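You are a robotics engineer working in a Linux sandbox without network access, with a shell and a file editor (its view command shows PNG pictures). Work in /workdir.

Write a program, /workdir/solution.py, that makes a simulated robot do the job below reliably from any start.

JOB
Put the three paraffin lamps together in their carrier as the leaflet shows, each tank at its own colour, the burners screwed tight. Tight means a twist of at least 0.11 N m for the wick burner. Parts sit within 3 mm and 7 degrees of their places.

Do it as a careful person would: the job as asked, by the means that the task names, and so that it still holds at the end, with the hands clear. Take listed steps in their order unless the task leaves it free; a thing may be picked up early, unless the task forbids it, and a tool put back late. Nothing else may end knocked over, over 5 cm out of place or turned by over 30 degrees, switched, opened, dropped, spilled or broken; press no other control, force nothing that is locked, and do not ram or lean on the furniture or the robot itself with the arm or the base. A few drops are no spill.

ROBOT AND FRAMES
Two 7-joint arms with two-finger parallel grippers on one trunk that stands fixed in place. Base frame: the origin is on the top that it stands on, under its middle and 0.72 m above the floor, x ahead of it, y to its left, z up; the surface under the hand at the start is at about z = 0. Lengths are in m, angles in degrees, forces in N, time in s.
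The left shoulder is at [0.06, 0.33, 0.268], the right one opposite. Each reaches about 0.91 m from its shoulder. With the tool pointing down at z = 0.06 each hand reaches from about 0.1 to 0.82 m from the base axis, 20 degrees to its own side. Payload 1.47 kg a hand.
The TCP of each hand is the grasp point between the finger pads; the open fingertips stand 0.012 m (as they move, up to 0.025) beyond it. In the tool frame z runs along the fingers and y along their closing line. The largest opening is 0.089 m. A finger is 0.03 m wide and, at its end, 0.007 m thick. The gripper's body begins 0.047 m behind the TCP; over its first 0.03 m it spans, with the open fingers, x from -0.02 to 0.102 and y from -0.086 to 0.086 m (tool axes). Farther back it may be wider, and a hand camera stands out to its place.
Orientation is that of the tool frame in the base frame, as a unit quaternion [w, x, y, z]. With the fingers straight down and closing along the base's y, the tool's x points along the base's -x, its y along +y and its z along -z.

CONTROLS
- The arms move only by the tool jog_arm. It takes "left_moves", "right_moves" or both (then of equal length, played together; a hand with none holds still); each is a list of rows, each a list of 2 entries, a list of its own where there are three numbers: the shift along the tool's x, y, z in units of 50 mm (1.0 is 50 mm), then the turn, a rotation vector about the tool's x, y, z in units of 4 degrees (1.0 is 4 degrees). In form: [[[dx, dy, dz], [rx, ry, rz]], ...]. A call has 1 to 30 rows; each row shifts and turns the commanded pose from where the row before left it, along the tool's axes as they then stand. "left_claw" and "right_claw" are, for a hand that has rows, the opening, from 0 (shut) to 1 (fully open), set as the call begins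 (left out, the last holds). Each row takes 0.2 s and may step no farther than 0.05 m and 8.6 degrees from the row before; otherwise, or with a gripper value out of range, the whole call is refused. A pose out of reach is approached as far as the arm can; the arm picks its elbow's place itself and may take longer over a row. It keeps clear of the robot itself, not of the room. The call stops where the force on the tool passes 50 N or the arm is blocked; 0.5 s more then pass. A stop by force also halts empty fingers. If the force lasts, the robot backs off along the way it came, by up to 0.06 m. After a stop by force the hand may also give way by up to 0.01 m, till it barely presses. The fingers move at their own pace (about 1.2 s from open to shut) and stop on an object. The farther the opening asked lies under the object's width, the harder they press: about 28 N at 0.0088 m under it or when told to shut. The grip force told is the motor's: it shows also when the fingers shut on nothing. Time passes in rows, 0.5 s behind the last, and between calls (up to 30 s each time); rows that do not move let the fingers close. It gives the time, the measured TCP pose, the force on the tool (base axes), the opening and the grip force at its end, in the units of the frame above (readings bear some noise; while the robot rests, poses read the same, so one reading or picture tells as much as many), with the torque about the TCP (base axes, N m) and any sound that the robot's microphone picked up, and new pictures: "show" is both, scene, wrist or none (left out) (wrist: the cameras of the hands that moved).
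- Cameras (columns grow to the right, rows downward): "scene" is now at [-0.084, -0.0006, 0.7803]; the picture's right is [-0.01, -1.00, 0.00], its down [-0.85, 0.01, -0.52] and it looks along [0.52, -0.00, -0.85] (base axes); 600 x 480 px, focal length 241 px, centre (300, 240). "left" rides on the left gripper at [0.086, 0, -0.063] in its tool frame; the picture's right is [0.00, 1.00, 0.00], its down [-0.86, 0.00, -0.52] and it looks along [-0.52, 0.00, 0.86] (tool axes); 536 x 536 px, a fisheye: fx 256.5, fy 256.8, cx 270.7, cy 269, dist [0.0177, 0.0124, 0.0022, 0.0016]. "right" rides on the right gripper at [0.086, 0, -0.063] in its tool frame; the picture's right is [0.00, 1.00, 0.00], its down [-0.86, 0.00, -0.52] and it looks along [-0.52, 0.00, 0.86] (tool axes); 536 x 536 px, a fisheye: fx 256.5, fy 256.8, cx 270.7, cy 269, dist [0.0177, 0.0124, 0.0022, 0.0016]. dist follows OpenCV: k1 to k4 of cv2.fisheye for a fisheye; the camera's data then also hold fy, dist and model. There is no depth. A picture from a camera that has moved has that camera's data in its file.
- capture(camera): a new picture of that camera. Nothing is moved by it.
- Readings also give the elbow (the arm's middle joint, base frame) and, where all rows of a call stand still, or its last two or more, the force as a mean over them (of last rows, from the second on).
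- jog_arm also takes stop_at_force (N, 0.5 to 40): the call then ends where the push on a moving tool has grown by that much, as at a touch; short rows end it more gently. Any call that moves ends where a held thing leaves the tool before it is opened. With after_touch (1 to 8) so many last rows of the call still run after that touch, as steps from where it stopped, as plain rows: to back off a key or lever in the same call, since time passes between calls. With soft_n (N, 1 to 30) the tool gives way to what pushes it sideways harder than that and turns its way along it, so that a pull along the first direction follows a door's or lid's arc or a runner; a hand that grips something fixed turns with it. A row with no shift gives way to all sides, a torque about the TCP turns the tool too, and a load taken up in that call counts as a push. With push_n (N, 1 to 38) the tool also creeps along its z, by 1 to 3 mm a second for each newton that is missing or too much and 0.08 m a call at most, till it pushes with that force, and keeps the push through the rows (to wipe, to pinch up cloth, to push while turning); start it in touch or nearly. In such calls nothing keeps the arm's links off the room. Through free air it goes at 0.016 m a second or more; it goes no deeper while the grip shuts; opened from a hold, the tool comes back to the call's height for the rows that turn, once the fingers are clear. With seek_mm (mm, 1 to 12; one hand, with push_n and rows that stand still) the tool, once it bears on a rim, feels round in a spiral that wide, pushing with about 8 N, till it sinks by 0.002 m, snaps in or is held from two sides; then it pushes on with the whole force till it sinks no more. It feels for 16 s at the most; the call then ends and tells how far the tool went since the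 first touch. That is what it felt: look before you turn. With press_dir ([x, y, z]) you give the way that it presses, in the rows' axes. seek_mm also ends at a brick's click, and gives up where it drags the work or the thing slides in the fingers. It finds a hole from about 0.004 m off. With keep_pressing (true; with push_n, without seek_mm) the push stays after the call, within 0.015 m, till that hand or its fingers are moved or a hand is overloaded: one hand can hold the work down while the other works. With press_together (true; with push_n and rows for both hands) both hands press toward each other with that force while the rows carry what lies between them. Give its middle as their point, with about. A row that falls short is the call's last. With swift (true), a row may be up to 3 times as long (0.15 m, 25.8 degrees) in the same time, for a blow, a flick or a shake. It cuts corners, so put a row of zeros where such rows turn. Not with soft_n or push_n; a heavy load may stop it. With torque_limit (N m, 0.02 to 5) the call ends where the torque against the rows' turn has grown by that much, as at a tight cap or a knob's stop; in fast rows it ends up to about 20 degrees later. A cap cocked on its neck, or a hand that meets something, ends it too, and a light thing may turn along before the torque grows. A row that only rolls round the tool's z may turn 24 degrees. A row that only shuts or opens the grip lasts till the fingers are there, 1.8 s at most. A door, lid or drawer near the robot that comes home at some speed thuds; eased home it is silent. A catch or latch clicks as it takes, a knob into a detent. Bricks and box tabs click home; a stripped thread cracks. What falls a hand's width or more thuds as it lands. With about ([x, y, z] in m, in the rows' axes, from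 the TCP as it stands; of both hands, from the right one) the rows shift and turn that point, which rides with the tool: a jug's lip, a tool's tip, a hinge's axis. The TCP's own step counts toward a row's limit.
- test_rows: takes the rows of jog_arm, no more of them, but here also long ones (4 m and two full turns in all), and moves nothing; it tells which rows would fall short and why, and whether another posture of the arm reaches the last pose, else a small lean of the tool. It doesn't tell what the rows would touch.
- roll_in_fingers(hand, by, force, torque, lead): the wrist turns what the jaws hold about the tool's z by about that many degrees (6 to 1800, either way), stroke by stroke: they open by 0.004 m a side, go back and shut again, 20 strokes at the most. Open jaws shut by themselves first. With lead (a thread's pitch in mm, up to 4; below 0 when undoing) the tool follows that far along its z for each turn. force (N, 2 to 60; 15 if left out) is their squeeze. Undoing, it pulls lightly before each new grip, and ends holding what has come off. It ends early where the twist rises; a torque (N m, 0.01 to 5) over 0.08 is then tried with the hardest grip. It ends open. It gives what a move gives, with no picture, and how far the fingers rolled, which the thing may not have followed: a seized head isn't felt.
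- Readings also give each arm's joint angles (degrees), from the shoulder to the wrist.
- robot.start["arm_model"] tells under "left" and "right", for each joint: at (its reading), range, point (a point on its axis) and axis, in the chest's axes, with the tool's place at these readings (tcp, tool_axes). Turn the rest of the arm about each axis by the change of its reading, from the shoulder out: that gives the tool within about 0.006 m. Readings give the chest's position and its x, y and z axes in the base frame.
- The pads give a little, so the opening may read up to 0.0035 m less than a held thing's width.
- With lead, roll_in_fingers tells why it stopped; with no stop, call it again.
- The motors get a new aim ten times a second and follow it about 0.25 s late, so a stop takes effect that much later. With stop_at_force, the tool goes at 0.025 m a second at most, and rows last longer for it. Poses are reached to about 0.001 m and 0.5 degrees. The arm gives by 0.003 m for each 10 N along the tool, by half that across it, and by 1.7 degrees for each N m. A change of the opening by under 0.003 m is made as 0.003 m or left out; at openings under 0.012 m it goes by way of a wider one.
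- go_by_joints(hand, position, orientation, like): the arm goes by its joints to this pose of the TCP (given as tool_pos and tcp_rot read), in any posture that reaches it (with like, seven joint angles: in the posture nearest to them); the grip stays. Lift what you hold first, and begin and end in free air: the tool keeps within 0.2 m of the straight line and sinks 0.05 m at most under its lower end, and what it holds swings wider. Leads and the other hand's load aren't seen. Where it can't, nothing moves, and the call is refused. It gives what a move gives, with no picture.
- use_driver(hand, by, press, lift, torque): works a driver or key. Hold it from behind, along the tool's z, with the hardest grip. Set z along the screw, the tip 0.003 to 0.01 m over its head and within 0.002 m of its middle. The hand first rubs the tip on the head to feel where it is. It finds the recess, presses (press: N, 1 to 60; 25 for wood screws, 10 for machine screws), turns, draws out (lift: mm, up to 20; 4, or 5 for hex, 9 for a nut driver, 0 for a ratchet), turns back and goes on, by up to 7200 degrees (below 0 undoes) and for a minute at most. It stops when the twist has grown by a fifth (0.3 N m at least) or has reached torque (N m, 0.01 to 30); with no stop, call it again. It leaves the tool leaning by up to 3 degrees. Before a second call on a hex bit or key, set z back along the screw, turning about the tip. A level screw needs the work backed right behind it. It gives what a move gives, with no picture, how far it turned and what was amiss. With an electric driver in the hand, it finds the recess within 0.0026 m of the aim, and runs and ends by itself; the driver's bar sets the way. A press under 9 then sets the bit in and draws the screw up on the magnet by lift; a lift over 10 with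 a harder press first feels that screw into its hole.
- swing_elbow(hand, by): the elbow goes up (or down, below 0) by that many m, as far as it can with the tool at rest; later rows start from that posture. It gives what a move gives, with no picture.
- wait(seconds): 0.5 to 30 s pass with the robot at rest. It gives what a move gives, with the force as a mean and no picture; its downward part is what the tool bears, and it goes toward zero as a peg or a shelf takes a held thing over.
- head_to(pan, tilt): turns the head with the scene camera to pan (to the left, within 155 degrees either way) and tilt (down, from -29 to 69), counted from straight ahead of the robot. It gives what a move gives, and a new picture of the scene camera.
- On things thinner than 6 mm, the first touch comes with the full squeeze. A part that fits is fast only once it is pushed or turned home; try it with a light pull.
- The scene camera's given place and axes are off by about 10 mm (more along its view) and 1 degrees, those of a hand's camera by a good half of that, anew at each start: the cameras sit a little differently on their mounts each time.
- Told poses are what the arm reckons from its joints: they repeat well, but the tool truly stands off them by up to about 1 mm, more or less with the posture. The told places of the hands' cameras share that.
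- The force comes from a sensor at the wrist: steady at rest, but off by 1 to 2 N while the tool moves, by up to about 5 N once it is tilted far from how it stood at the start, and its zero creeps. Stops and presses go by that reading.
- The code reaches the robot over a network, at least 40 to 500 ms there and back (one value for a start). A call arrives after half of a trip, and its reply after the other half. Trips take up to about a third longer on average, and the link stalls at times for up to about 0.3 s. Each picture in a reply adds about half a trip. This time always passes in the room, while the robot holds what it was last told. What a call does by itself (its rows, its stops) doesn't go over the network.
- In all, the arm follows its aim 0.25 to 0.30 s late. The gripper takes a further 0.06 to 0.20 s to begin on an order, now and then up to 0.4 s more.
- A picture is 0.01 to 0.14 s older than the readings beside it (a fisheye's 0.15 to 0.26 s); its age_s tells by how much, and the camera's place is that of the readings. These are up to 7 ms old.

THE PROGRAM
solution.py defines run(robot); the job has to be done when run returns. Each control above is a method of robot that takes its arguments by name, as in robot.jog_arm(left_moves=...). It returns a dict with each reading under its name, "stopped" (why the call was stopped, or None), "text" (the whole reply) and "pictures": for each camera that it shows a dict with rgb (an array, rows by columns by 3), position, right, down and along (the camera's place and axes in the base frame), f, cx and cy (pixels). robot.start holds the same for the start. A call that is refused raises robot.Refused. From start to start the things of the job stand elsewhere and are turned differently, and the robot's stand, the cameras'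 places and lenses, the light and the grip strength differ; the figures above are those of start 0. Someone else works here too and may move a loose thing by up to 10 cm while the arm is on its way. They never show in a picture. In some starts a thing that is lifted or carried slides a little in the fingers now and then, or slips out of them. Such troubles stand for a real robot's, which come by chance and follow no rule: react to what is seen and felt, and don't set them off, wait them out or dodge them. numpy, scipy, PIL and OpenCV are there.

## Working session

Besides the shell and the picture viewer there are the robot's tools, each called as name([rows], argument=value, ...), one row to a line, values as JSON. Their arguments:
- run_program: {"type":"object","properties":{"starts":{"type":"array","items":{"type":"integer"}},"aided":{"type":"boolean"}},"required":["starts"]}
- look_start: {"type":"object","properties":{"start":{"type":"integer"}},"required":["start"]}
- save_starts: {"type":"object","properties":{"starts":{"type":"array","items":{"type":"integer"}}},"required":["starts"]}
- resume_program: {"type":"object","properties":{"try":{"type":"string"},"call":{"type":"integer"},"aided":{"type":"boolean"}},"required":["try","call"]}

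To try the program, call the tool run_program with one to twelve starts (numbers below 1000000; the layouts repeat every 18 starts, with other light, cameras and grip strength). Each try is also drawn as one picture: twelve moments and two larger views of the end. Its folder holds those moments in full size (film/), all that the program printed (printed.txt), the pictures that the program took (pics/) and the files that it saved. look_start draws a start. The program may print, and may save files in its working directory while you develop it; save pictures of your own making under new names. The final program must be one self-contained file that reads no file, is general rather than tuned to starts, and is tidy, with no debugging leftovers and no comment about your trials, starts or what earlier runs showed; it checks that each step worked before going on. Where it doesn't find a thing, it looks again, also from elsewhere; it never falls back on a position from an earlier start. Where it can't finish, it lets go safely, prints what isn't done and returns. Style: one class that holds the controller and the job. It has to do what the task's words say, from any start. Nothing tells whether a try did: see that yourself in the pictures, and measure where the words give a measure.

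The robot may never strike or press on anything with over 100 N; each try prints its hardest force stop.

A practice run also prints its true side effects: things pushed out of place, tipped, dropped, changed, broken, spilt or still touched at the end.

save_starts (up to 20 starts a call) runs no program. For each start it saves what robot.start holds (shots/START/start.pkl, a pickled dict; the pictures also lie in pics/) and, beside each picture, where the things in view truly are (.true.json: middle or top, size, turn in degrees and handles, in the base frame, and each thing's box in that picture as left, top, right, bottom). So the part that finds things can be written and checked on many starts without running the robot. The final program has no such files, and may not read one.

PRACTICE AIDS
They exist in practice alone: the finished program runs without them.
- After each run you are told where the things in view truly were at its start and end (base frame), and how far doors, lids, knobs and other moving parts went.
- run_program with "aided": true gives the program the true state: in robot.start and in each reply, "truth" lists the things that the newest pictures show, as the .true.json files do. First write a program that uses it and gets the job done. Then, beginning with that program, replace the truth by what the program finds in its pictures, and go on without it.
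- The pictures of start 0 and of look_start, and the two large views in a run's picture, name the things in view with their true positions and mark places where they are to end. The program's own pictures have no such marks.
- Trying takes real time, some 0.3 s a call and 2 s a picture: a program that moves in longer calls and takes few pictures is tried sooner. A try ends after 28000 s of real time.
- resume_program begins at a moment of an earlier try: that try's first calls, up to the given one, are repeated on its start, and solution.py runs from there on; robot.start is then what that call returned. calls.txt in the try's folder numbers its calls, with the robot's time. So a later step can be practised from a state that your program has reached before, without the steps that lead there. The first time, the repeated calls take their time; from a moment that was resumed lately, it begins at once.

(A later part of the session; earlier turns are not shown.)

```bash
cd /workdir; cat src/c_motion.py
```

```text
class LampJob:
    """The controller and the job."""

    def __init__(self, robot):
        self.robot = robot
        self.reading = robot.start
        self.random = np.random.default_rng(0)
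        self.arms = {hand: self.build_arm(hand) for hand in HANDS}
        self.things = [Record(kind="stand", pose=np.eye(4))]
        self.room, self.carrier = Record(kind="room", pose=None), Record(kind="carrier", pose=None)
        self.places = [Record(step=step, paint=paint, kind=f"{paint} tank" if step == "tank" else step, part=None)
                       for step in STEPS for paint in PAINTS]
        self.unexplored = True
        self.held = {hand: None for hand in HANDS}
        self.correction = {hand: np.eye(4) for hand in HANDS}

    # Readings and commands

    def command(self, name, **arguments):
        reply = getattr(self.robot, name)(**arguments)
        if "left_tool_pos" in reply:
            self.reading = reply
        return reply

    def tool(self, hand):
        w, x, y, z = self.reading[hand + "_tcp_rot"]
        return nudge(np.r_[self.reading[hand + "_tool_pos"], Rotation.from_quat([x, y, z, w]).as_rotvec()])

    def joints(self, hand):
        return np.radians(self.reading[hand + "_joint angles"])

    def opening(self, hand):
        return float(np.clip(self.reading[hand + "_gripper_width"], 0, FULL_OPENING))

    def set_opening(self, hand, opening, **options):
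        return self.command("jog_arm", **{hand + "_moves": [[[0, 0, 0], [0, 0, 0]]],
                                          hand + "_claw": float(np.clip(opening / FULL_OPENING, 0, 1))}, **options)

    def glide(self, hand, *goals, step=0.025, **options):
        """Move the tool along straight lines through some poses. Tells whether it got there without being stopped."""
        poses = [self.tool(hand)]
        for start, goal in zip(poses + list(goals), goals):
            way = invert(start) @ goal
            swing = np.degrees(Rotation.from_matrix(way[:3, :3]).magnitude())
            count = min(int(max(np.linalg.norm(way[:3, 3]) / step, swing / 6)) + 1, 30 // len(goals))
            poses += [blend(start, goal, (i + 1) / count) for i in range(count)]
        steps = [invert(a) @ b for a, b in zip(poses, poses[1:])]
        rows = [[(s[:3, 3] / 0.05).tolist(), (Rotation.from_matrix(s[:3, :3]).as_rotvec(degrees=True) / 4).tolist()]
                for s in steps]
        return not self.command("jog_arm", **{hand + "_moves": rows}, **options)["stopped"]

    def rise(self, hand, by):
        return self.glide(hand, shift(z=by) @ self.tool(hand))

    # Kinematics

    def build_arm(self, hand):
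        """Joint twists, balls that fill the links, and a table of postures to start searches from."""
        model, chest = self.robot.start["arm_model"][hand], np.array(self.robot.start["chest position"])
        points, axes = np.array(model["point"]) + chest, unit(np.array(model["axis"], float))
        twists = np.zeros((7, 4, 4))
        twists[:, :3, :3] = np.cross(np.eye(3), axes[:, None])
        twists[:, :3, 3] = -np.cross(axes, points)
        tool = shift(*(np.array(model["tcp"]) + chest))
        tool[:3, :3] = Rotation.from_matrix(np.array(model["tool_axes"]).T).as_matrix()
        shoulder, elbow, wrist, flange = points[[1, 3, 4, 6]]
        upper, fore = unit(points[2] - shoulder), axes[4] * np.sign((wrist - elbow) @ axes[4])
        a, b, c = axes[[1, 3, 5]] * np.array([[1], [-1], [-1]]) * (1 if hand == "right" else -1)
        bend = wrist - 0.3425 * fore
        spine = [(shoulder * [1, 1, 0], 0, 0), (shoulder, 0, 0.05), (shoulder + 0.065 * a, 1, 0.052),
                 (shoulder + 0.06 * a + 0.118 * upper, 2, 0.052), (shoulder + 0.11 * upper - 0.005 * a, 2, 0.052),
                 (shoulder + 0.21 * upper, 2, 0.046),
                 (0.4 * elbow + 0.6 * (shoulder + 0.255 * upper) - 0.014 * b, 3, 0.046), (elbow - 0.017 * b, 3, 0.046), (elbow + 0.068 * b, 3, 0.045),
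                 (bend + 0.098 * fore + 0.062 * b, 4, 0.043), (bend + 0.09 * fore, 4, 0.045), (bend + 0.185 * fore, 4, 0.042),
                 (wrist + 0.05 * c - 0.085 * fore, 5, 0.033), (wrist + 0.048 * c, 5, 0.039), (wrist - 0.022 * c, 5, 0.042),
                 (flange - 0.1 * tool[:3, 2] - 0.006 * c, 6, 0.047), (flange, 6, 0.042)]
        balls = np.array([(*point, 1, radius + 0.005, link) for (p, _, _), (q, link, radius) in zip(spine, spine[1:])
                          for point in np.linspace(q, p, int(np.linalg.norm(q - p) / 0.045) + 1, endpoint=False)])
        arm = Record(at=np.radians(model["at"]), limits=np.radians(model["range"]).T, points=points, axes=axes,
                     twists=twists, tool=tool, balls=balls[:, :4], radii=balls[:, 4], link=balls[:, 5].astype(int))
        seeds = self.random.normal([0, -0.2, 0, 2.1, 0, 1.3, 0], [1.2, 0.7, 0.7, 0.6, 0.9, 0.7, 0], (40000, 7))
        arm.seeds = seeds[np.all((seeds > arm.limits[0]) & (seeds < arm.limits[1]), 1)]
        arm.seed_tools = self.links(arm, arm.seeds)[:, 7] @ tool
        arm.seed_tree = cKDTree(np.c_[arm.seed_tools[:, :3, 3], 0.25 * arm.seed_tools[:, :3, 2]])
        return arm

    @staticmethod
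    def links(arm, postures):
        """How each link has moved from the model's posture, for a batch of postures."""
        frames = np.tile(np.eye(4), (len(postures), 8, 1, 1))
        for j, twist in enumerate(arm.twists):
            a = (postures[:, j] - arm.at[j])[:, None, None]
            frames[:, j + 1] = frames[:, j] @ (np.eye(4) + np.sin(a) * twist + (1 - np.cos(a)) * (twist @ twist))
        return frames

    def solve(self, arm, goals, postures, rounds=14):
        """Damped inverse kinematics for a batch. Gives the postures and which of them reach their goals."""
        for _ in range(rounds):
            frames = self.links(arm, postures)
            tools = frames[:, 7] @ arm.tool
            axes = np.einsum("njab,jb->nja", frames[:, :7, :3, :3], arm.axes)
            points = np.einsum("njab,jb->nja", frames[:, :7, :3, :3], arm.points) + frames[:, :7, :3, 3]
            twist = np.cross(tools[:, :3, :3], goals[:, :3, :3], axis=1).sum(2) / 2
            error = np.c_[goals[:, :3, 3] - tools[:, :3, 3], 0.3 * twist]
            jacobian = np.concatenate([np.cross(axes, tools[:, None, :3, 3] - points), 0.3 * axes], 2)
            normal = jacobian.transpose(0, 2, 1) @ jacobian + 2e-4 * np.eye(6)
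            step = (jacobian @ np.linalg.solve(normal, error[..., None]))[..., 0]
            step *= 0.4 / np.maximum(np.abs(step).max(1, keepdims=True), 0.4)
            postures = np.clip(postures + step, arm.limits[0] + 0.03, arm.limits[1] - 0.03)
        return postures, np.abs(tools - goals).max((1, 2)) < 5e-4

    def seeds(self, hand, goals, count):
        arm = self.arms[hand]
        index = arm.seed_tree.query(np.c_[goals[:, :3, 3], 0.25 * goals[:, :3, 2]], count - 1)[1]
        present = np.broadcast_to(self.joints(hand), (len(goals), 1, 7))
        postures = np.concatenate([arm.seeds[index], present], 1)
        tools = (self.links(arm, postures.reshape(-1, 7))[:, 7] @ arm.tool).reshape(len(goals), count, 4, 4)
        along = np.einsum("ksab,ka->ksb", tools[..., :3, :2], goals[:, :3, 0])
        roll = np.arctan2(along[..., 1], along[..., 0]) * np.sign(arm.axes[6] @ arm.tool[:3, 2])
        postures[..., 6] = (postures[..., 6] + roll + np.pi) % (2 * np.pi) - np.pi
        return postures.reshape(-1, 7)

    # Keeping clear

    def solids(self, without=()):
        """Everything on and around the table that isn't in a hand."""
        loose = [t for t in self.things if not any(t is u for u in (*without, *self.held.values()))]
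        unknown = [box((-1, 1), (-1, 1), (0, 0.095))] if self.unexplored else []
        return [solid for thing in loose for solid in placed(thing.pose, SHAPES[thing.kind])] + unknown

    def surroundings(self, hand, without=(), parked=True):
        """What a hand has to keep clear of: the things, and the other arm as it stands or will stand when parked."""
        other = OTHER[hand]
        balls = self.robot_balls(other, np.r_[PARKED, self.joints(other)[6]] if parked else self.joints(other))
        return Record(solids=self.solids(without), balls=balls[balls[:, 3] > 0.01])

    def hand_balls(self, hand, opening=None):
        """Balls that fill the gripper and what it holds, in the tool frame."""
        balls = gripper_balls(self.opening(hand) if opening is None else opening)
        part = self.held[hand]
        if part is None:
            return balls
        load = [(*apply(part.grip @ s.pose, point), s.half.min()) for s in SHAPES[part.kind]
                for point in np.array(np.meshgrid(*[np.unique([h, 0, -h]) for h in s.half - s.half.min()])).reshape(3, -1).T]
        return np.vstack([balls, load])

    def robot_balls(self, hand, posture):
        """Balls that fill an arm and its gripper, in the base frame."""
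        arm, balls = self.arms[hand], gripper_balls(self.opening(hand))
        frames = self.links(arm, posture[None])[0]
        tool = self.tool(hand) if np.array_equal(posture, self.joints(hand)) else frames[7] @ arm.tool
        return np.vstack([np.c_[np.einsum("mab,mb->ma", frames[arm.link, :3], arm.balls), arm.radii],
                          np.c_[apply(tool, balls[:, :3]), balls[:, 3]]])

    @staticmethod
    def room_at(centres, around, limit):
        """Free space around points, not told beyond the limit."""
        balls = around.balls
        squares = (centres ** 2).sum(-1)[..., None] - 2 * centres @ balls[:, :3].T + (balls[:, :3] ** 2).sum(1)
        return np.minimum(distance(centres, around.solids, limit), (np.sqrt(np.maximum(squares, 0)) - balls[:, 3]).min(-1) - 0.015)

    def hand_gaps(self, tools, balls, around):
        """Free space around each ball of the hand, for a batch of tool poses."""
        return self.room_at(balls[:, :3] @ tools[:, :3, :3].transpose(0, 2, 1) + tools[:, None, :3, 3], around, 0.07) - balls[:, 3]

    def arm_gaps(self, arm, frames, around):
        """Free space around the moving links, toward the room, the other arm and the arm's own trunk."""
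        centres = np.einsum("nmab,mb->nma", frames[:, arm.link, :3], arm.balls)
        moving, inner, outer = arm.link > 0, arm.link <= 2, arm.link >= 5
        gaps = self.room_at(centres[:, moving], around, 0.12)
        bulk = gripper_balls(FULL_OPENING)
        bulk = bulk[bulk[:, 3] > 0.01]
        tools = frames[:, 7] @ arm.tool
        ends = np.concatenate([centres[:, outer], bulk[:, :3] @ tools[:, :3, :3].transpose(0, 2, 1) + tools[:, None, :3, 3]], 1)
        own = (np.linalg.norm(ends[:, :, None] - centres[:, None, inner], axis=3) - arm.radii[inner]).min(2)
        return np.c_[gaps - arm.radii[moving], own - np.r_[arm.radii[outer], bulk[:, 3] + 0.008]]

    def rate(self, hand, paths, balls, around, margin=0.001, tries=14):
        """Best postures for each candidate path of tool poses, and its cost (infinite where it can't be done)."""
        arm, paths = self.arms[hand], np.array(paths)
        count, length = paths.shape[:2]
        gaps = self.hand_gaps(paths.reshape(-1, 4, 4), balls, around).reshape(count, -1)
        scale = np.tile(0.002 + 0.3 * balls[:, 3], length)
        costs = np.where(gaps.min(1) > margin, 3 * np.exp(-np.maximum(gaps, 0) / scale).max(1), np.inf)
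        costs += 0.2 * np.exp(-np.maximum(gaps, 0) / scale).sum(1) / length
        best = np.zeros((count, length, 7))
        free = np.flatnonzero(np.isfinite(costs))
        if len(free) == 0:
            return best, costs
        postures, chain, strain = self.seeds(hand, paths[free, 0], tries), [], 0
        for i in range(length):
            postures, reached = self.solve(arm, np.repeat(paths[free, i], tries, 0), postures, 8 if i else 16)
            room = self.arm_gaps(arm, self.links(arm, postures), around).min(1)
            slack = np.minimum(postures - arm.limits[0], arm.limits[1] - postures)
            here = (6 * np.exp(-np.maximum(room, 0) / 0.015) + 4 * np.exp(-slack / 0.08).sum(1)
                    + 0.3 * postures[:, 2] ** 2 + 0.1 * postures[:, 4] ** 2 + 2 * np.exp(-(postures[:, 5] / 0.3) ** 2))
            strain = np.maximum(strain, np.where(reached & (room > 0.004) & (slack.min(1) > 0.05), here, np.inf))
            chain.append(postures)
        strain = strain + 0.12 * np.abs(chain[0] - self.joints(hand)) @ [2, 2, 2, 2, 2, 2, 1]
        pick = np.arange(len(free)) * tries + strain.reshape(-1, tries).argmin(1)
        best[free], costs[free] = np.stack(chain, 1)[pick], costs[free] + strain[pick]
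        return best, costs

    def route(self, hand, goal, samples):
        """Postures that lead to the goal posture by straight moves of the joints, or None."""
        arm, around, balls = self.arms[hand], self.surroundings(hand, parked=False), self.hand_balls(hand)
        start = self.joints(hand)

        def gaps(postures):
            frames = self.links(arm, postures)
            tools = frames[:, 7] @ arm.tool
            return np.c_[self.hand_gaps(tools, balls, around), self.arm_gaps(arm, frames, around)], tools

        end_gaps, ends = gaps(np.array([start, goal]))
        steepest = angle(ends[:, :3, 2], -UP).max() + (15 if self.held[hand] else 60)

        def is_free(a, b):
            postures = np.linspace(a, b, int(np.abs(b - a).max() / 0.03) + 2)
            room, tools = gaps(postures)
            away = np.abs(postures[:, None] - [start, goal]).max(2)[..., None]
            needed = np.minimum(0.018, (end_gaps - 0.002 + 0.02 * away).min(1))
            return np.all(room > needed) and angle(tools[:, :3, 2], -UP).max() < steepest

        if is_free(start, goal):
            return [goal]
        shares = np.r_[0, 1, 0, 1, self.random.uniform(0, 1, samples)]
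        spread = np.r_[0, 0, 0, 0, self.random.uniform(0, 0.12, samples)]
        lifts = np.r_[0.06, 0.06, 0.15, 0.15, self.random.uniform(0.03, 0.3, samples)]
        seeds = start + shares[:, None] * (goal - start) + 5 * spread[:, None] * self.random.normal(size=(len(shares), 7))
        goals = self.links(arm, seeds)[:, 7] @ arm.tool
        for pose, share, wide, lift in zip(goals, shares, spread, lifts):
            line = blend(ends[0], ends[1], share)
            axis = np.cross(pose[:3, 2], line[:3, 2])
            pose[:] = nudge(np.r_[0, 0, 0, unit(axis) * np.radians(angle(pose[:3, 2], line[:3, 2]))]) @ pose
            pose[:3, 3] = line[:3, 3] + lift * UP + wide * self.random.normal(size=3) * [1, 1, 0]
        postures, reached = self.solve(arm, goals, seeds)
        nodes = np.vstack([start, goal, postures[reached & (gaps(postures)[0].min(1) > 0.01)]])
        lengths = np.linalg.norm((nodes[:, None] - nodes) * [1, 1, 1, 1, 0.7, 0.7, 0.3], axis=2) + 0.3
        cleared = {(0, 1): False}
        for _ in range(4 * samples):
            for (i, j), free in cleared.items():
                if not free:
                    lengths[i, j] = lengths[j, i] = 0
            before, way = dijkstra(lengths, indices=1, return_predecessors=True)[1], [0]
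            while before[way[-1]] >= 0:
                way.append(before[way[-1]])
            if len(way) == 1:
                break
            for edge in (tuple(sorted(pair)) for pair in zip(way, way[1:])):
                if edge not in cleared:
                    cleared[edge] = is_free(*nodes[list(edge)])
                if not cleared[edge]:
                    break
            else:
                return list(nodes[way[1:]])
        return None

    def travel(self, hand, goal):
        """Go to a posture through free air, in hops short enough to stay on the checked way."""
        arm = self.arms[hand]
        for samples in (30, 100, 200):
            way = self.route(hand, goal, samples)
            if way is None:
                continue
            try:
                for a, b in zip([self.joints(hand)] + way, way):
                    hops = int(np.max(np.abs(b - a) / [1, 0.8, 1, 0.8, 1.2, 1, 2.6])) + 1
                    for posture in np.linspace(a, b, hops + 1)[1:]:
                        pose = self.links(arm, posture[None])[0, 7] @ arm.tool
                        x, y, z, w = Rotation.from_matrix(pose[:3, :3]).as_quat().tolist()
                        if self.command("go_by_joints", hand=hand, position=pose[:3, 3].tolist(), orientation=[w, x, y, z],
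                                        like=np.degrees(posture).tolist())["stopped"]:
                            return False
                return True
            except self.robot.Refused:
                continue
        return False

    def go_to_best(self, hand, poses, penalties=0.0, margin=0.012):
        """Go to the most convenient of several tool poses. Gives its index, or None."""
        self.park(OTHER[hand])
        postures, costs = self.rate(hand, [[pose] for pose in poses], self.hand_balls(hand), self.surroundings(hand), margin)
        costs = costs + penalties
        for i in np.argsort(costs)[:4]:
            if np.isfinite(costs[i]) and self.travel(hand, postures[i, 0]):
                return i
        return None

    def park(self, hand):
        """Raise an arm out of the other's way, with its shoulder turned to the back."""
        return self.is_parked(hand) or self.travel(hand, np.r_[PARKED, self.joints(hand)[6]])

    def is_parked(self, hand):
        return np.abs(PARKED - self.joints(hand)[:6])[[1, 3, 5]].max() < 0.05
```

```bash
cd /workdir; cat src/d_vision.py
```

```text
    # Seeing

    def make_view(self, hand, picture):
        """A wrist picture with its camera, its colour maps and how far it sees past the robot itself."""
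        told = shift(*picture["position"])
        told[:3, :3] = Rotation.from_matrix(np.array([picture["right"], picture["down"], picture["along"]]).T).as_matrix()
        rgb = np.ascontiguousarray(picture["rgb"], np.uint8)
        view = Record(hand=hand, told=told, pose=told @ self.correction[hand], tool=told @ invert(CAMERA_MOUNT),
                      lens=np.r_[picture["dist"][::-1], 1], focal=np.array([picture["f"], picture["fy"]]),
                      centre=np.array([picture["cx"], picture["cy"]]), rgb=rgb, maps=colour_maps(rgb),
                      robot=np.vstack([self.robot_balls(h, self.joints(h)) for h in HANDS]))
        self.shade(view)
        return view

    @staticmethod
    def shade(view):
        rows, columns = view.rgb.shape[:2]
        view.coverage = None
        view.range = np.zeros((rows, columns), np.float32)
        cv2.circle(view.range, (columns // 2, rows // 2), int(0.53 * columns), 9.0, -1)
        view.range[:5] = view.range[-5:] = view.range[:, :5] = view.range[:, -5:] = 0
        offsets, radii = view.robot[:, :3] - view.pose[:3, 3], view.robot[:, 3]
        lengths = np.linalg.norm(offsets, axis=1)
        across = unit(np.cross(offsets, view.pose[:3, 0]))
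        around = np.linspace(0, 2 * np.pi, 16, endpoint=False)[:, None, None]
        rims = offsets + 1.2 * radii[:, None] * (np.cos(around) * across + np.sin(around) * np.cross(unit(offsets), across))
        pixels = project(view, rims + view.pose[:3, 3]).round().astype(np.int32)
        shown = (lengths > 1.5 * radii) & (angle(offsets, view.pose[:3, 2]) < 85)
        for i in sorted(np.flatnonzero(shown), key=lambda i: -lengths[i]):
            cv2.fillConvexPoly(view.range, pixels[:, i].copy(), float(lengths[i]))

    def is_visible(self, view, points, without=()):
        """Which points a view shows, past the robot and the other things."""
        eye = view.pose[:3, 3]
        lengths, rays = np.linalg.norm(points - eye, axis=1), unit(points - eye)
        column, row = np.clip(project(view, points).round().astype(int), 0, len(view.range) - 1).T
        visible = lengths < view.range[row, column]
        for thing in self.things:
            if thing.kind != "room" and not any(thing is other for other in without):
                away = thing.pose[:3, 3] - eye
                near = np.flatnonzero(visible & (away @ away - (rays @ away) ** 2 < mesh(thing.kind).radius ** 2))
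                if len(near):
                    hits = depths(thing.kind, -away @ thing.pose[:3, :3], rays[near] @ thing.pose[:3, :3])
                    visible[near] = hits.min(1) > lengths[near] - 0.002
        return visible

    def borders(self, thing, pose, views, reach):
        """For each view, the visible outline of a thing at this pose and the borders found near it."""
        for view in views:
            points, outward, colours = outline(thing.kind, apply(invert(pose), view.pose[:3, 3]))
            points, outward = apply(pose, points), outward @ pose[:3, :3].T
            seen = self.is_visible(view, points, [thing]) if len(points) else []
            if np.sum(seen) > 5:
                points, outward, colours = points[seen], outward[seen], colours[seen]
                yield view, points, outward, colours, *find_borders(view, points, outward, colours, reach)

    def likeness(self, thing, pose, views, missed=20.0, granted=0.0):
        """The share of a thing's visible outline that the views bear out, with so many points missed or granted before."""
        found, total = granted, missed + granted
        for *_, colours, offsets, clear, _ in self.borders(thing, pose, views, 0.002):
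            faint = colours == COLOURS.index("glass")
            found += np.sum(clear * np.exp(-(offsets / np.where(faint, 4, 1.3)) ** 2) * np.where(faint, 0.5, 1))
            total += np.sum(np.where(faint, 0.5, 1))
        return found / total

    def fit(self, thing, pose, views, spread, reaches, pivot=None, calibrate=None):
        """Refine a pose until the thing's outline lies on the borders in the views.

        The spread tells how far the pose may be off, in millimetres along and degrees about the axes of the pivot.
        With a hand to calibrate, the place of its camera is refined along with it. The last unknown is a common
        swelling of the outline, so that blur isn't taken for nearness.
        """
        if pivot is None:
            pivot = shift(*apply(pose, UP * LOOKS[thing.kind].middle) if thing.kind in LOOKS else pose[:3, 3])
        prior = np.r_[np.multiply(spread, np.repeat([0.001, np.pi / 180], 3)), np.repeat([0.008, 0.012], 3), 0.5] ** -2.0
        first, moved = invert(pivot) @ pose, np.zeros(13)
        for reach in reaches:
            rows = []
            for view, points, outward, colours, offsets, clear, pixel in self.borders(thing, pose, views, reach / 1000):
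                slopes = [np.c_[outward @ frame[:3, :3], np.cross(points - frame[:3, 3], outward) @ frame[:3, :3]]
                          for frame in (shift(*(pivot[:3, :3] @ moved[:3])) @ pivot, view.pose)]
                noise = pixel * np.where(colours == COLOURS.index("glass"), 5, 1)
                rows.append(np.c_[slopes[0], slopes[1] * -float(view.hand == calibrate), pixel, offsets * pixel, clear, noise])
            if not rows:
                break
            rows = np.vstack(rows)
            slopes, (misses, clear, noise), step = rows[:, :13], rows[:, 13:].T, np.zeros(13)
            for tolerance in (0.5, 0.3, 0.15):
                outlier = (misses - slopes @ step) / (tolerance * reach / 1000 + 0.4 * noise)
                weighted = slopes.T * clear / (3 * noise * (1 + outlier ** 2)) ** 2
                step = np.linalg.solve(weighted @ slopes + np.diag(prior), weighted @ misses - prior * moved)
            moved[:12] += step[:12]
            pose = pivot @ nudge(moved) @ first
            if calibrate:
                self.correction[calibrate] = self.correction[calibrate] @ nudge(step[6:])
                for view in views:
                    view.pose = view.told @ self.correction[view.hand]
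        return pose

    def best_fit(self, thing, poses, views, spread, reach=10):
        """The likeness and the refined pose of the best of several guesses."""
        for keep, reaches in ((5, (reach, 0.7 * reach)), (2, (5, 4, 3)), (1, (2, 1.5, 1))):
            poses = [self.fit(thing, pose, views, spread, reaches) for pose in poses]
            poses = sorted(poses, key=lambda pose: -self.likeness(thing, pose, views, 150 * len(views)))[:keep]
        return self.likeness(thing, poses[0], views), poses[0]

    def views_of(self, point, views, count=3):
        """The nearest views that show a point."""
        def remoteness(view):
            probes = np.asarray(point) + 0.02 * np.array([[1, 0, 0], [0, 1, 0], [-1, 0, 0], [0, -1, 0]])
            fixed = [thing for thing in self.things if thing.kind not in ("leaflet", "stand")]
            return np.linalg.norm(point - view.pose[:3, 3]) + 0.3 * np.sum(~self.is_visible(view, probes, fixed))
        ranked = sorted(((remoteness(view), i) for i, view in enumerate(views)))
        return [views[i] for far, i in ranked[:count] if far < 0.9]

    def from_above(self, views, colour, height):
        """How much of a colour the views see at one height over each cell of the floor plan, and how well they see it."""
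        points = np.dstack([FLOOR_PLAN, np.full(FLOOR_PLAN.shape[:2], height)])
        total, weights = np.zeros((2, *points.shape[:2]), np.float32)
        for view in views:
            if view.coverage is None:
                eye, coarse = view.pose[:3, 3], (points * [1, 1, 0] + 0.03 * UP)[1::3, 1::3]
                small = [thing for thing in self.things if thing.kind not in ("leaflet", "stand")]
                seen = self.is_visible(view, coarse.reshape(-1, 3), small).reshape(coarse.shape[:2])
                seen &= self.on_table(eye + (coarse - eye) * eye[2] / (eye[2] - 0.03))
                view.coverage = seen * (1 + (np.linalg.norm(coarse - eye, axis=2) / 0.35) ** 2) ** -3
            weight = cv2.resize(view.coverage, points.shape[1::-1])
            total += weight * sample(view.maps[COLOURS.index(colour)], project(view, points))
            weights += weight
        return total / (weights + 1e-6), ramp(weights, 0.003, 0.02)

    def on_table(self, points):
        if self.room.pose is None:
            return np.ones(points.shape[:-1], bool)
        return np.all(np.abs(apply(invert(self.room.pose), points)[..., :2] - [0.05, 0]) < [0.395, 0.595], -1)

    def find_carrier(self, views):
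        """The carrier's pose from its three coloured strips, or None."""
        found = []
        for view in views:
            plans = [np.multiply(*self.from_above([view], paint, 0.0285)) for paint in PAINTS]
            scores = np.array([sum(np.minimum(patch_mean(plan, (-0.052, -0.034), (y - 0.029, y + 0.029), yaw), 0.5)
                                   - patch_mean(plan, (-0.07, -0.016), (y - 0.04, y + 0.04), yaw)
                                   for plan, y in zip(plans, POCKETS.values())) for yaw in range(-40, 41, 8)])
            yaw, *cell = np.unravel_index(scores.argmax(), scores.shape)
            guess = shift(*FLOOR_PLAN[tuple(cell)]) @ turn("z", 8 * yaw - 40)
            likeness, pose = self.best_fit(self.carrier, [guess], [view], [10, 10, 0.3, 0.1, 0.1, 5])
            if likeness > 0.25 and scores.max() > 0.35:
                found.append((np.linalg.norm(pose[:3, 3] - view.pose[:3, 3]) - likeness, pose))
        return min(found, key=lambda pair: pair[0])[1] if found else None

    def find_board(self, kind, views):
        """The rack or the rail, by the reddish hue of the board that it stands on. It is looked for on its side."""
        hue, seen = self.from_above(views, "board", 0.008)
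        local = apply(invert(self.room.pose), np.dstack([FLOOR_PLAN, 0 * hue]))
        plan = seen * np.clip(hue - np.median(hue[seen > 0.5]) - 0.05, -0.06, 0.06)
        plan *= local[..., 1] * (1 if kind == "rack" else -1) > 0.15
        board, yaws = SHAPES[kind][0], heading(self.room.pose[:3, 0]) + np.arange(-30, 31, 3)
        scores = np.array([patch_mean(plan, *(board.pose[:2, 3, None] + np.outer(board.half[:2], [-1, 1])), yaw) for yaw in yaws])
        yaw, *cell = np.unravel_index(scores.argmax(), scores.shape)
        thing = Record(kind=kind, pose=shift(*FLOOR_PLAN[tuple(cell)]) @ turn("z", yaws[yaw]))
        close = self.views_of(apply(thing.pose, [0, 0.05, 0.04]), views, 5)
        thing.likeness, thing.pose = self.best_fit(thing, [thing.pose], close, [10, 10, 0.1, 0.1, 0.1, 5], 15)
        return thing

    def ground(self, spot):
        """The height of the table, board or carrier under a spot."""
        eye = np.r_[spot[:2], 1.0]
        return max(1 - depths(t.kind, apply(invert(t.pose), eye), -t.pose[2:3, :3]).min()
                   for t in self.things if t.kind in ("room", "carrier", "rack", "rail"))

    def identify(self, part, poses, views):
        """Give a part the likeliest of some poses, squared up where it stands upright."""
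        part.likeness, pose = self.best_fit(part, poses, views, [8, 8, 4, 8, 8, 15])
        is_round = len(spins(part.kind)) > 2
        if tilt(pose) < 4 and part.kind != "reflector":
            pose = shift(*pose[:3, 3]) if is_round else level(pose)
            pose = self.fit(part, pose, views, [3, 3, 2, 0.01, 0.01, 0.01 if is_round else 3], (3, 2, 1.5, 1))
        elif is_round:
            pose = pose @ turn("z", heading(pose[2, :2]))
        part.pose = pose
        if part.kind == "chimney" and tilt(pose) > 45:
            part.likeness -= 0.25
        return part

    def find_parts(self, kind, views, tries=6):
        """Parts of a kind that the views show and that aren't known yet, the likeliest first."""
        look, spots, found, others = LOOKS[kind], [], [], [t for t in self.things if t.kind in LOOKS]
        for height in {"burner": (0.022, 0.055), "reflector": (0.004,)}.get(kind, (0.7 * look.middle + 0.005,)):
            plan, seen = self.from_above(views, look.colour, height)
            if kind in ("chimney", "reflector"):
                tinted = [s for t in self.things if t.kind in ("carrier", "leaflet") for s in placed(t.pose, SHAPES[t.kind])]
                seen *= distance(np.dstack([FLOOR_PLAN, 0 * plan + 0.01]), tinted) > 0.012
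                for other in others:
                    seen *= np.linalg.norm(FLOOR_PLAN - middle(other)[:2], axis=2) > {"tank": 0.055, "burner": 0.04}.get(family(other.kind), 0)
            near, wide = [ndimage.gaussian_filter(plan * seen, size / CELL) / (ndimage.gaussian_filter(seen, size / CELL) + 1e-6)
                          for size in (look.size, 2.5 * look.size)]
            spots += [np.r_[spot, height] for spot in peaks(seen * (near - wide - 0.01), tries, 0.02)]
        for spot in spots:
            close = self.views_of(spot, views)
            if close and all(np.linalg.norm(middle(other)[:2] - spot[:2]) > 0.015 for other in others):
                poses = [p for p in resting_poses(kind, spot[:2], 0.011 if spot[2] > 0.05 else 0.004)
                         if kind != "burner" or (p[2, 2] > 0.9) == (spot[2] > 0.05)]
                found.append(self.identify(Record(kind=kind, tries=0), poses, close))
        found.sort(key=lambda part: -part.likeness)
        return [part for i, part in enumerate(found) if part.likeness > look.enough
                and all(np.linalg.norm(middle(part) - middle(other)) > 0.025 for other in found[:i] + others)]
```

```bash
cd /workdir; cat src/e_job.py
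```

```text
    # Looking around

    def look(self, hand, opening=None):
        """A view from where the hand is, once it has come to rest."""
        if opening is None:
            reply = self.command("jog_arm", **{hand + "_moves": [[[0, 0, 0], [0, 0, 0]]]}, show="wrist")
        else:
            reply = self.set_opening(hand, opening, show="wrist")
        view = self.make_view(hand, reply["pictures"][hand])
        if self.held[hand]:
            self.held[hand].pose = view.tool @ self.held[hand].grip
        return view

    def look_from(self, hand, poses, penalties=0.0, margin=0.012):
        """A list with the view from the most convenient of some tool poses, empty if none can be reached."""
        return [] if self.go_to_best(hand, poses, penalties, margin) is None else [self.look(hand)]

    def look_at(self, hand, point, away, eyes):
        """The same for a view of a point, from another side than the given eyes."""
        ways = [(yaw, pitch) for yaw in range(0, 360, 30) for pitch in (0, -20, 20)]
        poses = [shift(*point) @ turn("z", yaw) @ DOWNWARD @ turn("y", pitch) @ shift(-0.01, 0, -away) for yaw, pitch in ways]
        penalties = [abs(pitch) / 10 + sum(30 * np.exp(-(angle((pose @ CAMERA_MOUNT)[:3, 3] - point, eye - point) / 22) ** 2)
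                                           for eye in eyes) for pose, (_, pitch) in zip(poses, ways)]
        return self.look_from(hand, poses, np.array(penalties))

    def overlook(self, hand, offset=0.0):
        """Views of the hand's side of the table from high up."""
        side, views = 1 if hand == "left" else -1, []
        for x, y, yaw in ((0.02, 0.3, 90), (0.25, 0.38, 0), (0.1, 0.33, -90), (-0.02, 0.42, 180)):
            station = self.room.pose @ shift(x + offset, side * (y - offset), 0.29)
            views += self.look_from(hand, [station @ turn("z", side * yaw + more) @ DOWNWARD @ turn("y", pitch)
                                           for more in (0, -30, 30) for pitch in (0, 12)], margin=0.02)
        return views

    def locate_carrier(self, hand, views):
        """Find the carrier in these views, or else from high up."""
        for y in (0.0, 0.15, -0.15, 0.3, -0.3, None):
            pose = self.find_carrier(views)
            if pose is not None:
                return level(pose)
            if y is not None:
                views = self.look_from(hand, [shift(0.25, y, 0.33) @ turn("z", yaw) @ DOWNWARD for yaw in (0, 30, -30)])
        raise Stuck("the carrier can't be found")

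    def calibrate(self, hand, views):
        """Look at the carrier's strips from all sides, and refine the camera's place with these and the given views."""
        close = []
        for yaws, back in (((0, 20, -20), (0.02, 0, 0.13)), ((90, 70, 110), (0, 0, 0.11)),
                           ((180, 150, -150), (0.04, 0, 0.11)), ((-90, -70, -110), (0, 0, 0.11))):
            close += self.look_from(hand, [self.carrier.pose @ shift(-0.043, 0, 0.028) @ turn("z", yaw) @ DOWNWARD
                                           @ shift(*-np.array(back)) for yaw in yaws])
        self.carrier.pose = self.fit(self.carrier, self.carrier.pose, close + views, [10, 10, 0.01, 0.01, 0.01, 3],
                                     (30, 20, 12, 8, 5, 3, 2, 1, 1), calibrate=hand)
        for view in views:
            self.shade(view)
        return self.likeness(self.carrier, self.carrier.pose, close) > 0.55

    def survey(self):
        """Find the carrier, calibrate both cameras on it, and find what else is on the table."""
        views = [self.make_view(hand, self.robot.start["pictures"][hand]) for hand in HANDS]
        for hand in HANDS:
            if self.tool(hand)[2, 3] < 0.32:
                self.rise(hand, 0.33 - self.tool(hand)[2, 3])
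        self.room.pose = self.carrier.pose = self.locate_carrier("left", views)
        leaflet = Record(kind="leaflet", pose=self.room.pose @ shift(0.133))
        self.things += [self.room, self.carrier, leaflet]
        for hand in ("right", "left"):
            for _ in range(3):
                views += self.overlook(hand)
                views += self.look_from(hand, [self.carrier.pose @ shift(-0.043, 0, 0.028) @ turn("z", yaw) @ DOWNWARD
                                               @ turn("y", 15) @ shift(-0.03, 0, -0.27) for yaw in (0, 20, -20)])
                if self.calibrate(hand, [view for view in views if view.hand == hand]):
                    break
                self.correction[hand], views = np.eye(4), [view for view in views if view.hand != hand]
                self.carrier.pose = self.locate_carrier(hand, [])
            else:
                raise Stuck(f"the {hand} camera can't be calibrated")
            self.room.pose, leaflet.pose = self.carrier.pose, self.carrier.pose @ shift(0.133)
        leaflet.pose = self.best_fit(leaflet, [leaflet.pose], views, [10, 10, 0.1, 0.1, 2, 3], 15)[1]
        rack, rail = self.find_board("rack", views), self.find_board("rail", views)
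        self.things += [rack, rail, *[Record(kind="reflector", pose=rail.pose @ shift(x, 0, 0.008), tries=0) for x in SLOTS]]
        self.take_stock(views)
        self.unexplored = False

    def missing(self):
        """How many parts of each kind have no known whereabouts."""
        counts = {kind: sum(p.kind == kind for p in self.places) - sum(t.kind == kind for t in self.things) for kind in LOOKS}
        return {kind: count for kind, count in counts.items() if count > 0}

    def take_stock(self, views):
        for kind, count in self.missing().items():
            self.things += self.find_parts(kind, views, 3 + count)[:count]

    def forget(self, part):
        self.things = [thing for thing in self.things if thing is not part]

    def search(self, hand, around=None):
        """Look for the missing parts: around a point first, then over the whole table."""
        views, self.unexplored = [], True
        for _ in range(0 if around is None else 4):
            views += self.look_at(hand, np.r_[around[:2], 0.02], 0.2, [view.pose[:3, 3] for view in views])
            if len(views) > 1:
                self.take_stock(views)
            if not self.missing():
                break
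        for looker, offset in itertools.product((hand, OTHER[hand]), (0.05, -0.1)):
            if self.missing():
                views = views[-4:] + self.overlook(looker, offset)
                self.take_stock(views)
        self.unexplored = False

    def loose_parts(self):
        taken = [place.part for place in self.places] + list(self.held.values())
        return [thing for thing in self.things if thing.kind in LOOKS and not any(thing is part for part in taken)]

    def has_gone(self, thing, view):
        pose = self.fit(thing, thing.pose, [view], [3, 3, 1, 2, 2, 3], (5, 3, 2))
        return self.likeness(thing, pose, [view], missed=0, granted=20) < 0.3

    def inspect(self, part, views):
        """Measure a part in close views and check on its neighbours. What is no longer in its place is looked for."""
        spot = middle(part)
        others = [] if part.kind == "reflector" else resting_poses(part.kind, spot[:2], self.ground(spot))
        self.identify(part, [part.pose, *others], views)
        there = part.likeness > 0.8 * LOOKS[part.kind].enough and not self.has_gone(part, views[-1])
        gone = [other for other in self.loose_parts() if other is not part and other.kind != "reflector"
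                and np.linalg.norm(middle(other) - spot) < 0.17 and self.has_gone(other, views[-1])]
        for thing in gone + ([] if there else [part]):
            self.forget(thing)
        if gone or not there:
            self.search(views[-1].hand, middle(gone[0]) if there else spot)
        return there and not gone

    # Seats

    def place(self, step, paint):
        return next(place for place in self.places if (place.step, place.paint) == (step, paint))

    def base(self, place):
        return self.carrier if place.step == "tank" else self.place(STEPS[place.step].base, place.paint).part

    def seat(self, place):
        return level(self.base(place).pose) @ shift(y=POCKETS[place.paint] * (place.step == "tank")) @ STEPS[place.step].seat

    def relocate(self, thing, pose):
        """Note a thing's new pose, and with it that of all that sits on it."""
        for place in self.places:
            if place.part and self.base(place) is thing:
                self.relocate(place.part, pose @ invert(thing.pose) @ place.part.pose)
        thing.pose = pose

    def measure_base(self, place, view):
        """Refine where the seat's base stands. Tells whether it is about where it was."""
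        if self.has_gone(self.carrier, view):
            self.relocate(self.carrier, self.locate_carrier(view.hand, [view]))
            return False
        base = self.base(place)
        self.relocate(base, self.fit(base, base.pose, [view], [2, 2, 0.05, 0.01, 0.01, 0.01 if base.kind == "burner" else 1],
                                     (5, 3, 2, 1.5, 1, 1)))
        return True

    # Planning

    def rate_taking(self, hand, part, tools, width):
        """The postures in which to hover before taking a part at each of these tool poses, and the costs."""
        paths = [[tool @ shift(z=-HOVER), tool @ shift(z=-0.02), tool, shift(z=0.05) @ tool] for tool in tools]
        balls = np.vstack([gripper_balls(width + SPARE), gripper_balls(width)])
        postures, costs = self.rate(hand, paths, balls, self.surroundings(hand, [part]))
        return postures[:, 0], costs

    def rate_setting(self, hand, part, grip, width, goals, entry):
        """The same for setting a held part down at each goal and each of its spins, with the tool poses."""
        tools = [goal @ spin @ grip for goal in goals for spin in spins(part.kind)]
        balls = np.vstack([gripper_balls(width + SPARE), gripper_balls(width)])
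        postures, costs = self.rate(hand, [[shift(z=entry + 0.02) @ tool, tool] for tool in tools], balls,
                                    self.surroundings(hand, [part]), 0.0005)
        return postures[:, 0], costs, tools

    def stopovers(self, hand, part, lean):
        """Resting poses with this lean, on the bare table near a part, from which the hand can take it more easily."""
        spots = FLOOR_PLAN[::14, ::14].reshape(-1, 2)
        over = np.c_[spots, np.full(len(spots), 0.065)]
        room, reach = distance(over, self.solids([part, self.room])), np.linalg.norm(spots - self.arms[hand].points[1, :2], axis=1)
        costs = np.linalg.norm(spots - middle(part)[:2], axis=1) + 2 * np.abs(reach - 0.38) - 6 * room
        inside = np.all([self.on_table(over + edge) for edge in 0.08 * np.r_[np.eye(3), -np.eye(3)]], 0)
        goals = [pose for i in [i for i in np.argsort(costs) if room[i] > 0.066 and inside[i]][:6]
                 for pose in resting_poses(part.kind, spots[i], 0) if abs(tilt(pose) - lean) < 1]
        if not goals:
            return []
        side, pitch = STEPS[family(part.kind)].sides[0], max(lean - 40, 0)
        options = [grip for signed in {pitch, -pitch} for grip in grips(part.kind, side, signed, 0.002)[::3]]
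        costs = self.rate_taking(hand, part, [goal @ grip for goal in goals for grip in options], side[2])[1]
        costs = costs.reshape(len(goals), -1).min(1)
        return [goals[i] for i in np.argsort(costs)[:4] if np.isfinite(costs[i])]

    def plan_with(self, hand, part, goals, steepest):
        """The cheapest way for a hand to take a part so that it can be set at one of the goals."""
        step, best = STEPS[family(part.kind)], Record(cost=np.inf)
        holds = [(0.008, 0)] + [(0.002, 0), (0.004, 0.007), (0.004, -0.007)] * int(tilt(part.pose) > 30)
        ways = [Record(pitch=pitch, side=side, hold=hold, centred=pitch == hold[1] == 0)
                for pitch in range(-steepest, steepest + 1, 10) for side in step.sides for hold in holds]
        for way in ways:
            way.penalty = (abs(way.pitch) / 12 + 2 * (way.side != step.sides[0]) + 2.5 * (way.hold != holds[0])
                           + 3 * (part.kind == "burner" and not way.centred))
        for way in sorted(ways, key=lambda way: way.penalty):
            if best.cost < way.penalty + 4.5 or not goals:
                break
            options, width = grips(part.kind, way.side, way.pitch, *way.hold), way.side[2]
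            postures, costs = self.rate_taking(hand, part, [part.pose @ grip for grip in options], width)
            for i in np.argsort(costs)[:1 if step.spins > 2 else 2]:
                if way.penalty + costs[i] + 1 < best.cost:
                    cost = way.penalty + costs[i] + self.rate_setting(hand, part, options[i], width, goals, step.entry)[1].min()
                    if cost < best.cost:
                        best = Record(cost=cost, hand=hand, grip=options[i], width=width, pitch=way.pitch, centred=way.centred,
                                      goals=goals, posture=postures[i], hover=part.pose @ options[i] @ shift(z=-HOVER))
        return best

    def plan(self, part, place, hands):
        """How to take a part to its seat or, where that can't be done in one go, to a stopover. None if there is no way."""
        leans = [lean for lean in LOOKS[part.kind].tilts[:2] if lean or part.kind != "burner"]
        for lean in [None] + leans * (part.kind != "reflector"):
            best = Record(cost=np.inf)
            for hand in hands:
                if best.cost > 11:
                    plan = (self.plan_with(hand, part, [self.seat(place)], 70 if part.kind == "burner" else 20) if lean is None
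                            else self.plan_with(hand, part, self.stopovers(hand, part, lean), 110))
                    plan.cost += 3 * (hand != hands[0])
                    best = min(best, plan, key=lambda plan: plan.cost)
            if np.isfinite(best.cost):
                best.final = lean is None
                return best
        return None

    # Handling

    def approach(self, part, place):
        """Measure a part from two sides and bring an open hand over it. Gives the plan for it, or None."""
        leftward = middle(part)[1] - self.room.pose[1, 3] + 0.15 * (int(self.is_parked("right")) - int(self.is_parked("left")))
        plan = self.plan(part, place, HANDS if leftward > 0 else HANDS[::-1])
        if plan is None or not self.park(OTHER[plan.hand]):
            return None
        hand, top = plan.hand, apply(part.pose, mesh(part.kind).corners)[:, 2].max()
        views = self.look_at(hand, np.r_[middle(part)[:2], top], 0.07, [(plan.hover @ CAMERA_MOUNT)[:3, 3]])
        for _ in range(3):
            if not self.travel(hand, plan.posture):
                return None
            views.append(self.look(hand, plan.width + SPARE))
            plan = self.inspect(part, views[-2:]) and self.plan(part, place, (hand,))
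            if not plan:
                return None
            if (np.abs(plan.posture - self.joints(hand)).max() < 0.5 and self.opening(hand) > plan.width + SPARE - 0.004
                    and np.linalg.norm((plan.hover - self.tool(hand))[:3, 3]) < 0.015):
                return plan
        return None

    def grasp(self, part, plan):
        """Go down on a part and shut the fingers. If they don't find it, they open and come back."""
        hand, goal = plan.hand, part.pose @ plan.grip
        self.glide(hand, goal @ shift(z=0.01 - HOVER), goal, stop_at_force=8)
        if np.linalg.norm((self.tool(hand) - goal)[:3, 3]) < 0.003:
            self.set_opening(hand, 0)
            if abs(self.opening(hand) - plan.width) < min(0.004, 0.5 * plan.width):
                miss = invert(self.tool(hand)) @ goal
                pitch = Rotation.from_matrix(miss[:3, :3]).as_rotvec()[1]
                part.grip = nudge([miss[0, 3], 0, miss[2, 3], 0, pitch, 0]) @ invert(plan.grip)
                part.width, self.held[hand] = self.opening(hand), part
                return True
            self.set_opening(hand, plan.width + SPARE)
        self.glide(hand, plan.hover)
        return False

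    def holds(self, hand):
        """Whether the part is still between the fingers. If not, it is looked for."""
        part = self.held[hand]
        if self.opening(hand) > 0.5 * part.width:
            return True
        self.held[hand] = None
        self.forget(part)
        self.set_opening(hand, 0.06)
        self.search(hand, self.tool(hand)[:3, 3])
        return False

    def release(self, hand, **options):
        """Open the fingers and go straight up. Gives the view from there."""
        part, self.held[hand] = self.held[hand], None
        part.pose = self.tool(hand) @ part.grip
        if self.opening(hand) < part.width + 0.006:
            self.set_opening(hand, part.width + SPARE)
        self.rise(hand, HOVER)
        return self.look(hand)

    def carry(self, hand, goals, entry):
        """Take the held part to hover over one of the goals. Gives the goal that it hovers over, or None."""
        part = self.held[hand]
        foot = (self.tool(hand) @ part.grip)[2, 3]
        self.rise(hand, max(0.05, goals[0][2, 3] + entry + 0.025 - foot))
        postures, costs, tools = self.rate_setting(hand, part, invert(part.grip), part.width, goals, entry)
        for i in np.argsort(costs)[:4]:
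            if self.opening(hand) > 0.5 * part.width and np.isfinite(costs[i]) and self.travel(hand, postures[i]):
                return tools[i] @ part.grip
        return None

    def measure_held(self, view):
        """Refine how the part sits in the fingers, where it may have slid."""
        part = self.held[view.hand]
        part.pose = self.fit(part, part.pose, [view], [0.5, 0.3, 1.5, 0.05, 0.4, 0.3], (6, 4, 3, 2, 1.5, 1), view.tool @ shift(z=0.015))
        part.grip = invert(view.tool) @ part.pose

    def lower(self, hand, goal, entry, push):
        """Let the held part down until it touches. Gives how far its foot then stands above the goal."""
        part = self.held[hand]
        tool = goal @ invert(part.grip)
        self.glide(hand, shift(z=entry + 0.006) @ tool)
        self.glide(hand, shift(z=entry + 0.004) @ tool, shift(z=-0.006) @ tool, stop_at_force=push)
        return (self.tool(hand) @ part.grip)[2, 3] - goal[2, 3]

    def insert(self, hand, place, spin):
        """Set the held part into its seat, looking again and shifting a little whenever it lands on the rim."""
        step, part = STEPS[place.step], self.held[hand]
        for x, y in ((0, 0), (0, 0), (1, 0), (-1, 0), (0, 1), (0, -1), (2, 0), (-2, 0)):
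            view = self.look(hand)
            if self.opening(hand) < 0.5 * part.width or not self.measure_base(place, view):
                return False
            self.measure_held(view)
            across = level(self.tool(hand))[:3, :3] @ [0.001 * x, 0.001 * y, 0]
            if self.lower(hand, shift(*across) @ self.seat(place) @ spin, step.entry, step.push) < step.slack:
                return self.opening(hand) > 0.5 * part.width
            self.rise(hand, self.seat(place)[2, 3] + step.entry + 0.015 - (self.tool(hand) @ part.grip)[2, 3])
        return False

    def screw(self, hand):
        """Turn the held burner until it is tight."""
        for _ in range(2):
            reply = self.command("roll_in_fingers", hand=hand, by=1500, force=20, torque=TIGHTENING, lead=2.0)
            if "rose to the torque" in reply["text"]:
                return True
        return False

    def confirm(self, place, part, view):
        """Whether a part that has been let go sits in its seat. It is measured anew if it doesn't seem to."""
        seat = self.seat(place)
        part.pose = self.fit(part, seat @ self.nearest_spin(part, seat), [view], [1.5, 1.5, 0.3, 0.5, 0.5, 1], (4, 3, 2, 1.5, 1))
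        if is_at(part, seat) and not self.has_gone(part, view):
            return True
        views = [view] + self.look_at(view.hand, middle(part), 0.1, [view.pose[:3, 3]])
        return self.inspect(part, views) and self.measure_base(place, views[-1]) and is_at(part, self.seat(place))

    @staticmethod
    def nearest_spin(part, seat):
        return max(spins(part.kind), key=lambda spin: (seat @ spin)[:3, 0] @ part.pose[:3, 0])

    def put_down(self, hand, goals):
        """Stand the held part on the table, or where it came from."""
        goal = self.carry(hand, goals, 0.03)
        if self.holds(hand):
            part = self.held[hand]
            self.measure_held(self.look(hand))
            if goal is None:
                goal = self.tool(hand) @ part.grip
                goal[2, 3] = 0
            self.lower(hand, goal, 0.03 if part.kind in ("burner", "reflector") else 0.005, 4)
            self.release(hand)

    def install(self, part, place):
        """One try at bringing a part into its place, or at least nearer to that."""
        plan = self.approach(part, place)
        if plan is None or not self.grasp(part, plan):
            return
        hand, step, origin = plan.hand, STEPS[place.step], part.pose
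        if not plan.final:
            return self.put_down(hand, plan.goals)
        if not (part.kind == "burner" and is_at(part, shift(z=0.003) @ self.seat(place), 0.005)):
            for _ in range(2):
                goal = self.carry(hand, [self.seat(place)], step.entry)
                if goal is not None and self.insert(hand, place, invert(self.seat(place)) @ goal):
                    break
                if not self.holds(hand):
                    return
            else:
                return self.put_down(hand, [origin] if tilt(origin) < 4 else self.stopovers(hand, part, LOOKS[part.kind].tilts[part.kind == "burner"]))
        done = part.kind != "burner" or plan.centred and self.screw(hand)
        view = self.release(hand)
        if done and self.confirm(place, part, view):
            place.part = part

    def do_step(self, step):
        """Fill the three places of a step, the farthest from the parts first."""
        for _ in range(14):
            places = [place for place in self.places if place.step == step and place.part is None]
            if not places:
                return
            parts = [part for part in self.loose_parts() if family(part.kind) == step]
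            if not parts:
                self.search("left" if step in ("tank", "burner") else "right")
                if all(family(part.kind) != step for part in self.loose_parts()):
                    raise Stuck(f"a {step} can't be found")
                continue
            pairs = [(part, place) for part in parts for place in places if place.kind == part.kind]
            part, place = min(pairs, key=lambda pair: self.urgency(*pair))
            part.tries += 1
            self.install(part, place)
        if any(place.step == step and place.part is None for place in self.places):
            raise Stuck(f"a {step} can't be put in")

    def urgency(self, part, place):
        """A rank for taking this part to this place next, the lowest first."""
        side, seat = np.sign(middle(part)[1] - self.room.pose[1, 3]), self.seat(place)
        if is_at(part, seat, 0.01, 20):
            return part.tries - 3
        height = apply(part.pose, mesh(part.kind).corners)[:, 2].max()
        return part.tries + side * POCKETS[place.paint] - height + 0.1 * abs(middle(part)[1] - self.room.pose[1, 3])

    def run(self):
        try:
            self.survey()
            for step in STEPS:
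                self.do_step(step)
        except (Stuck, self.robot.Refused) as problem:
            print("Giving up:", problem)
        for hand in HANDS:
            if self.held[hand]:
                self.put_down(hand, self.stopovers(hand, self.held[hand], 0))
            self.park(hand)
        left = [f"{place.step} of the {place.paint} lamp" for place in self.places if place.part is None]
        print("Not done: " + ", ".join(left) if left else "The three lamps are put together.")
```

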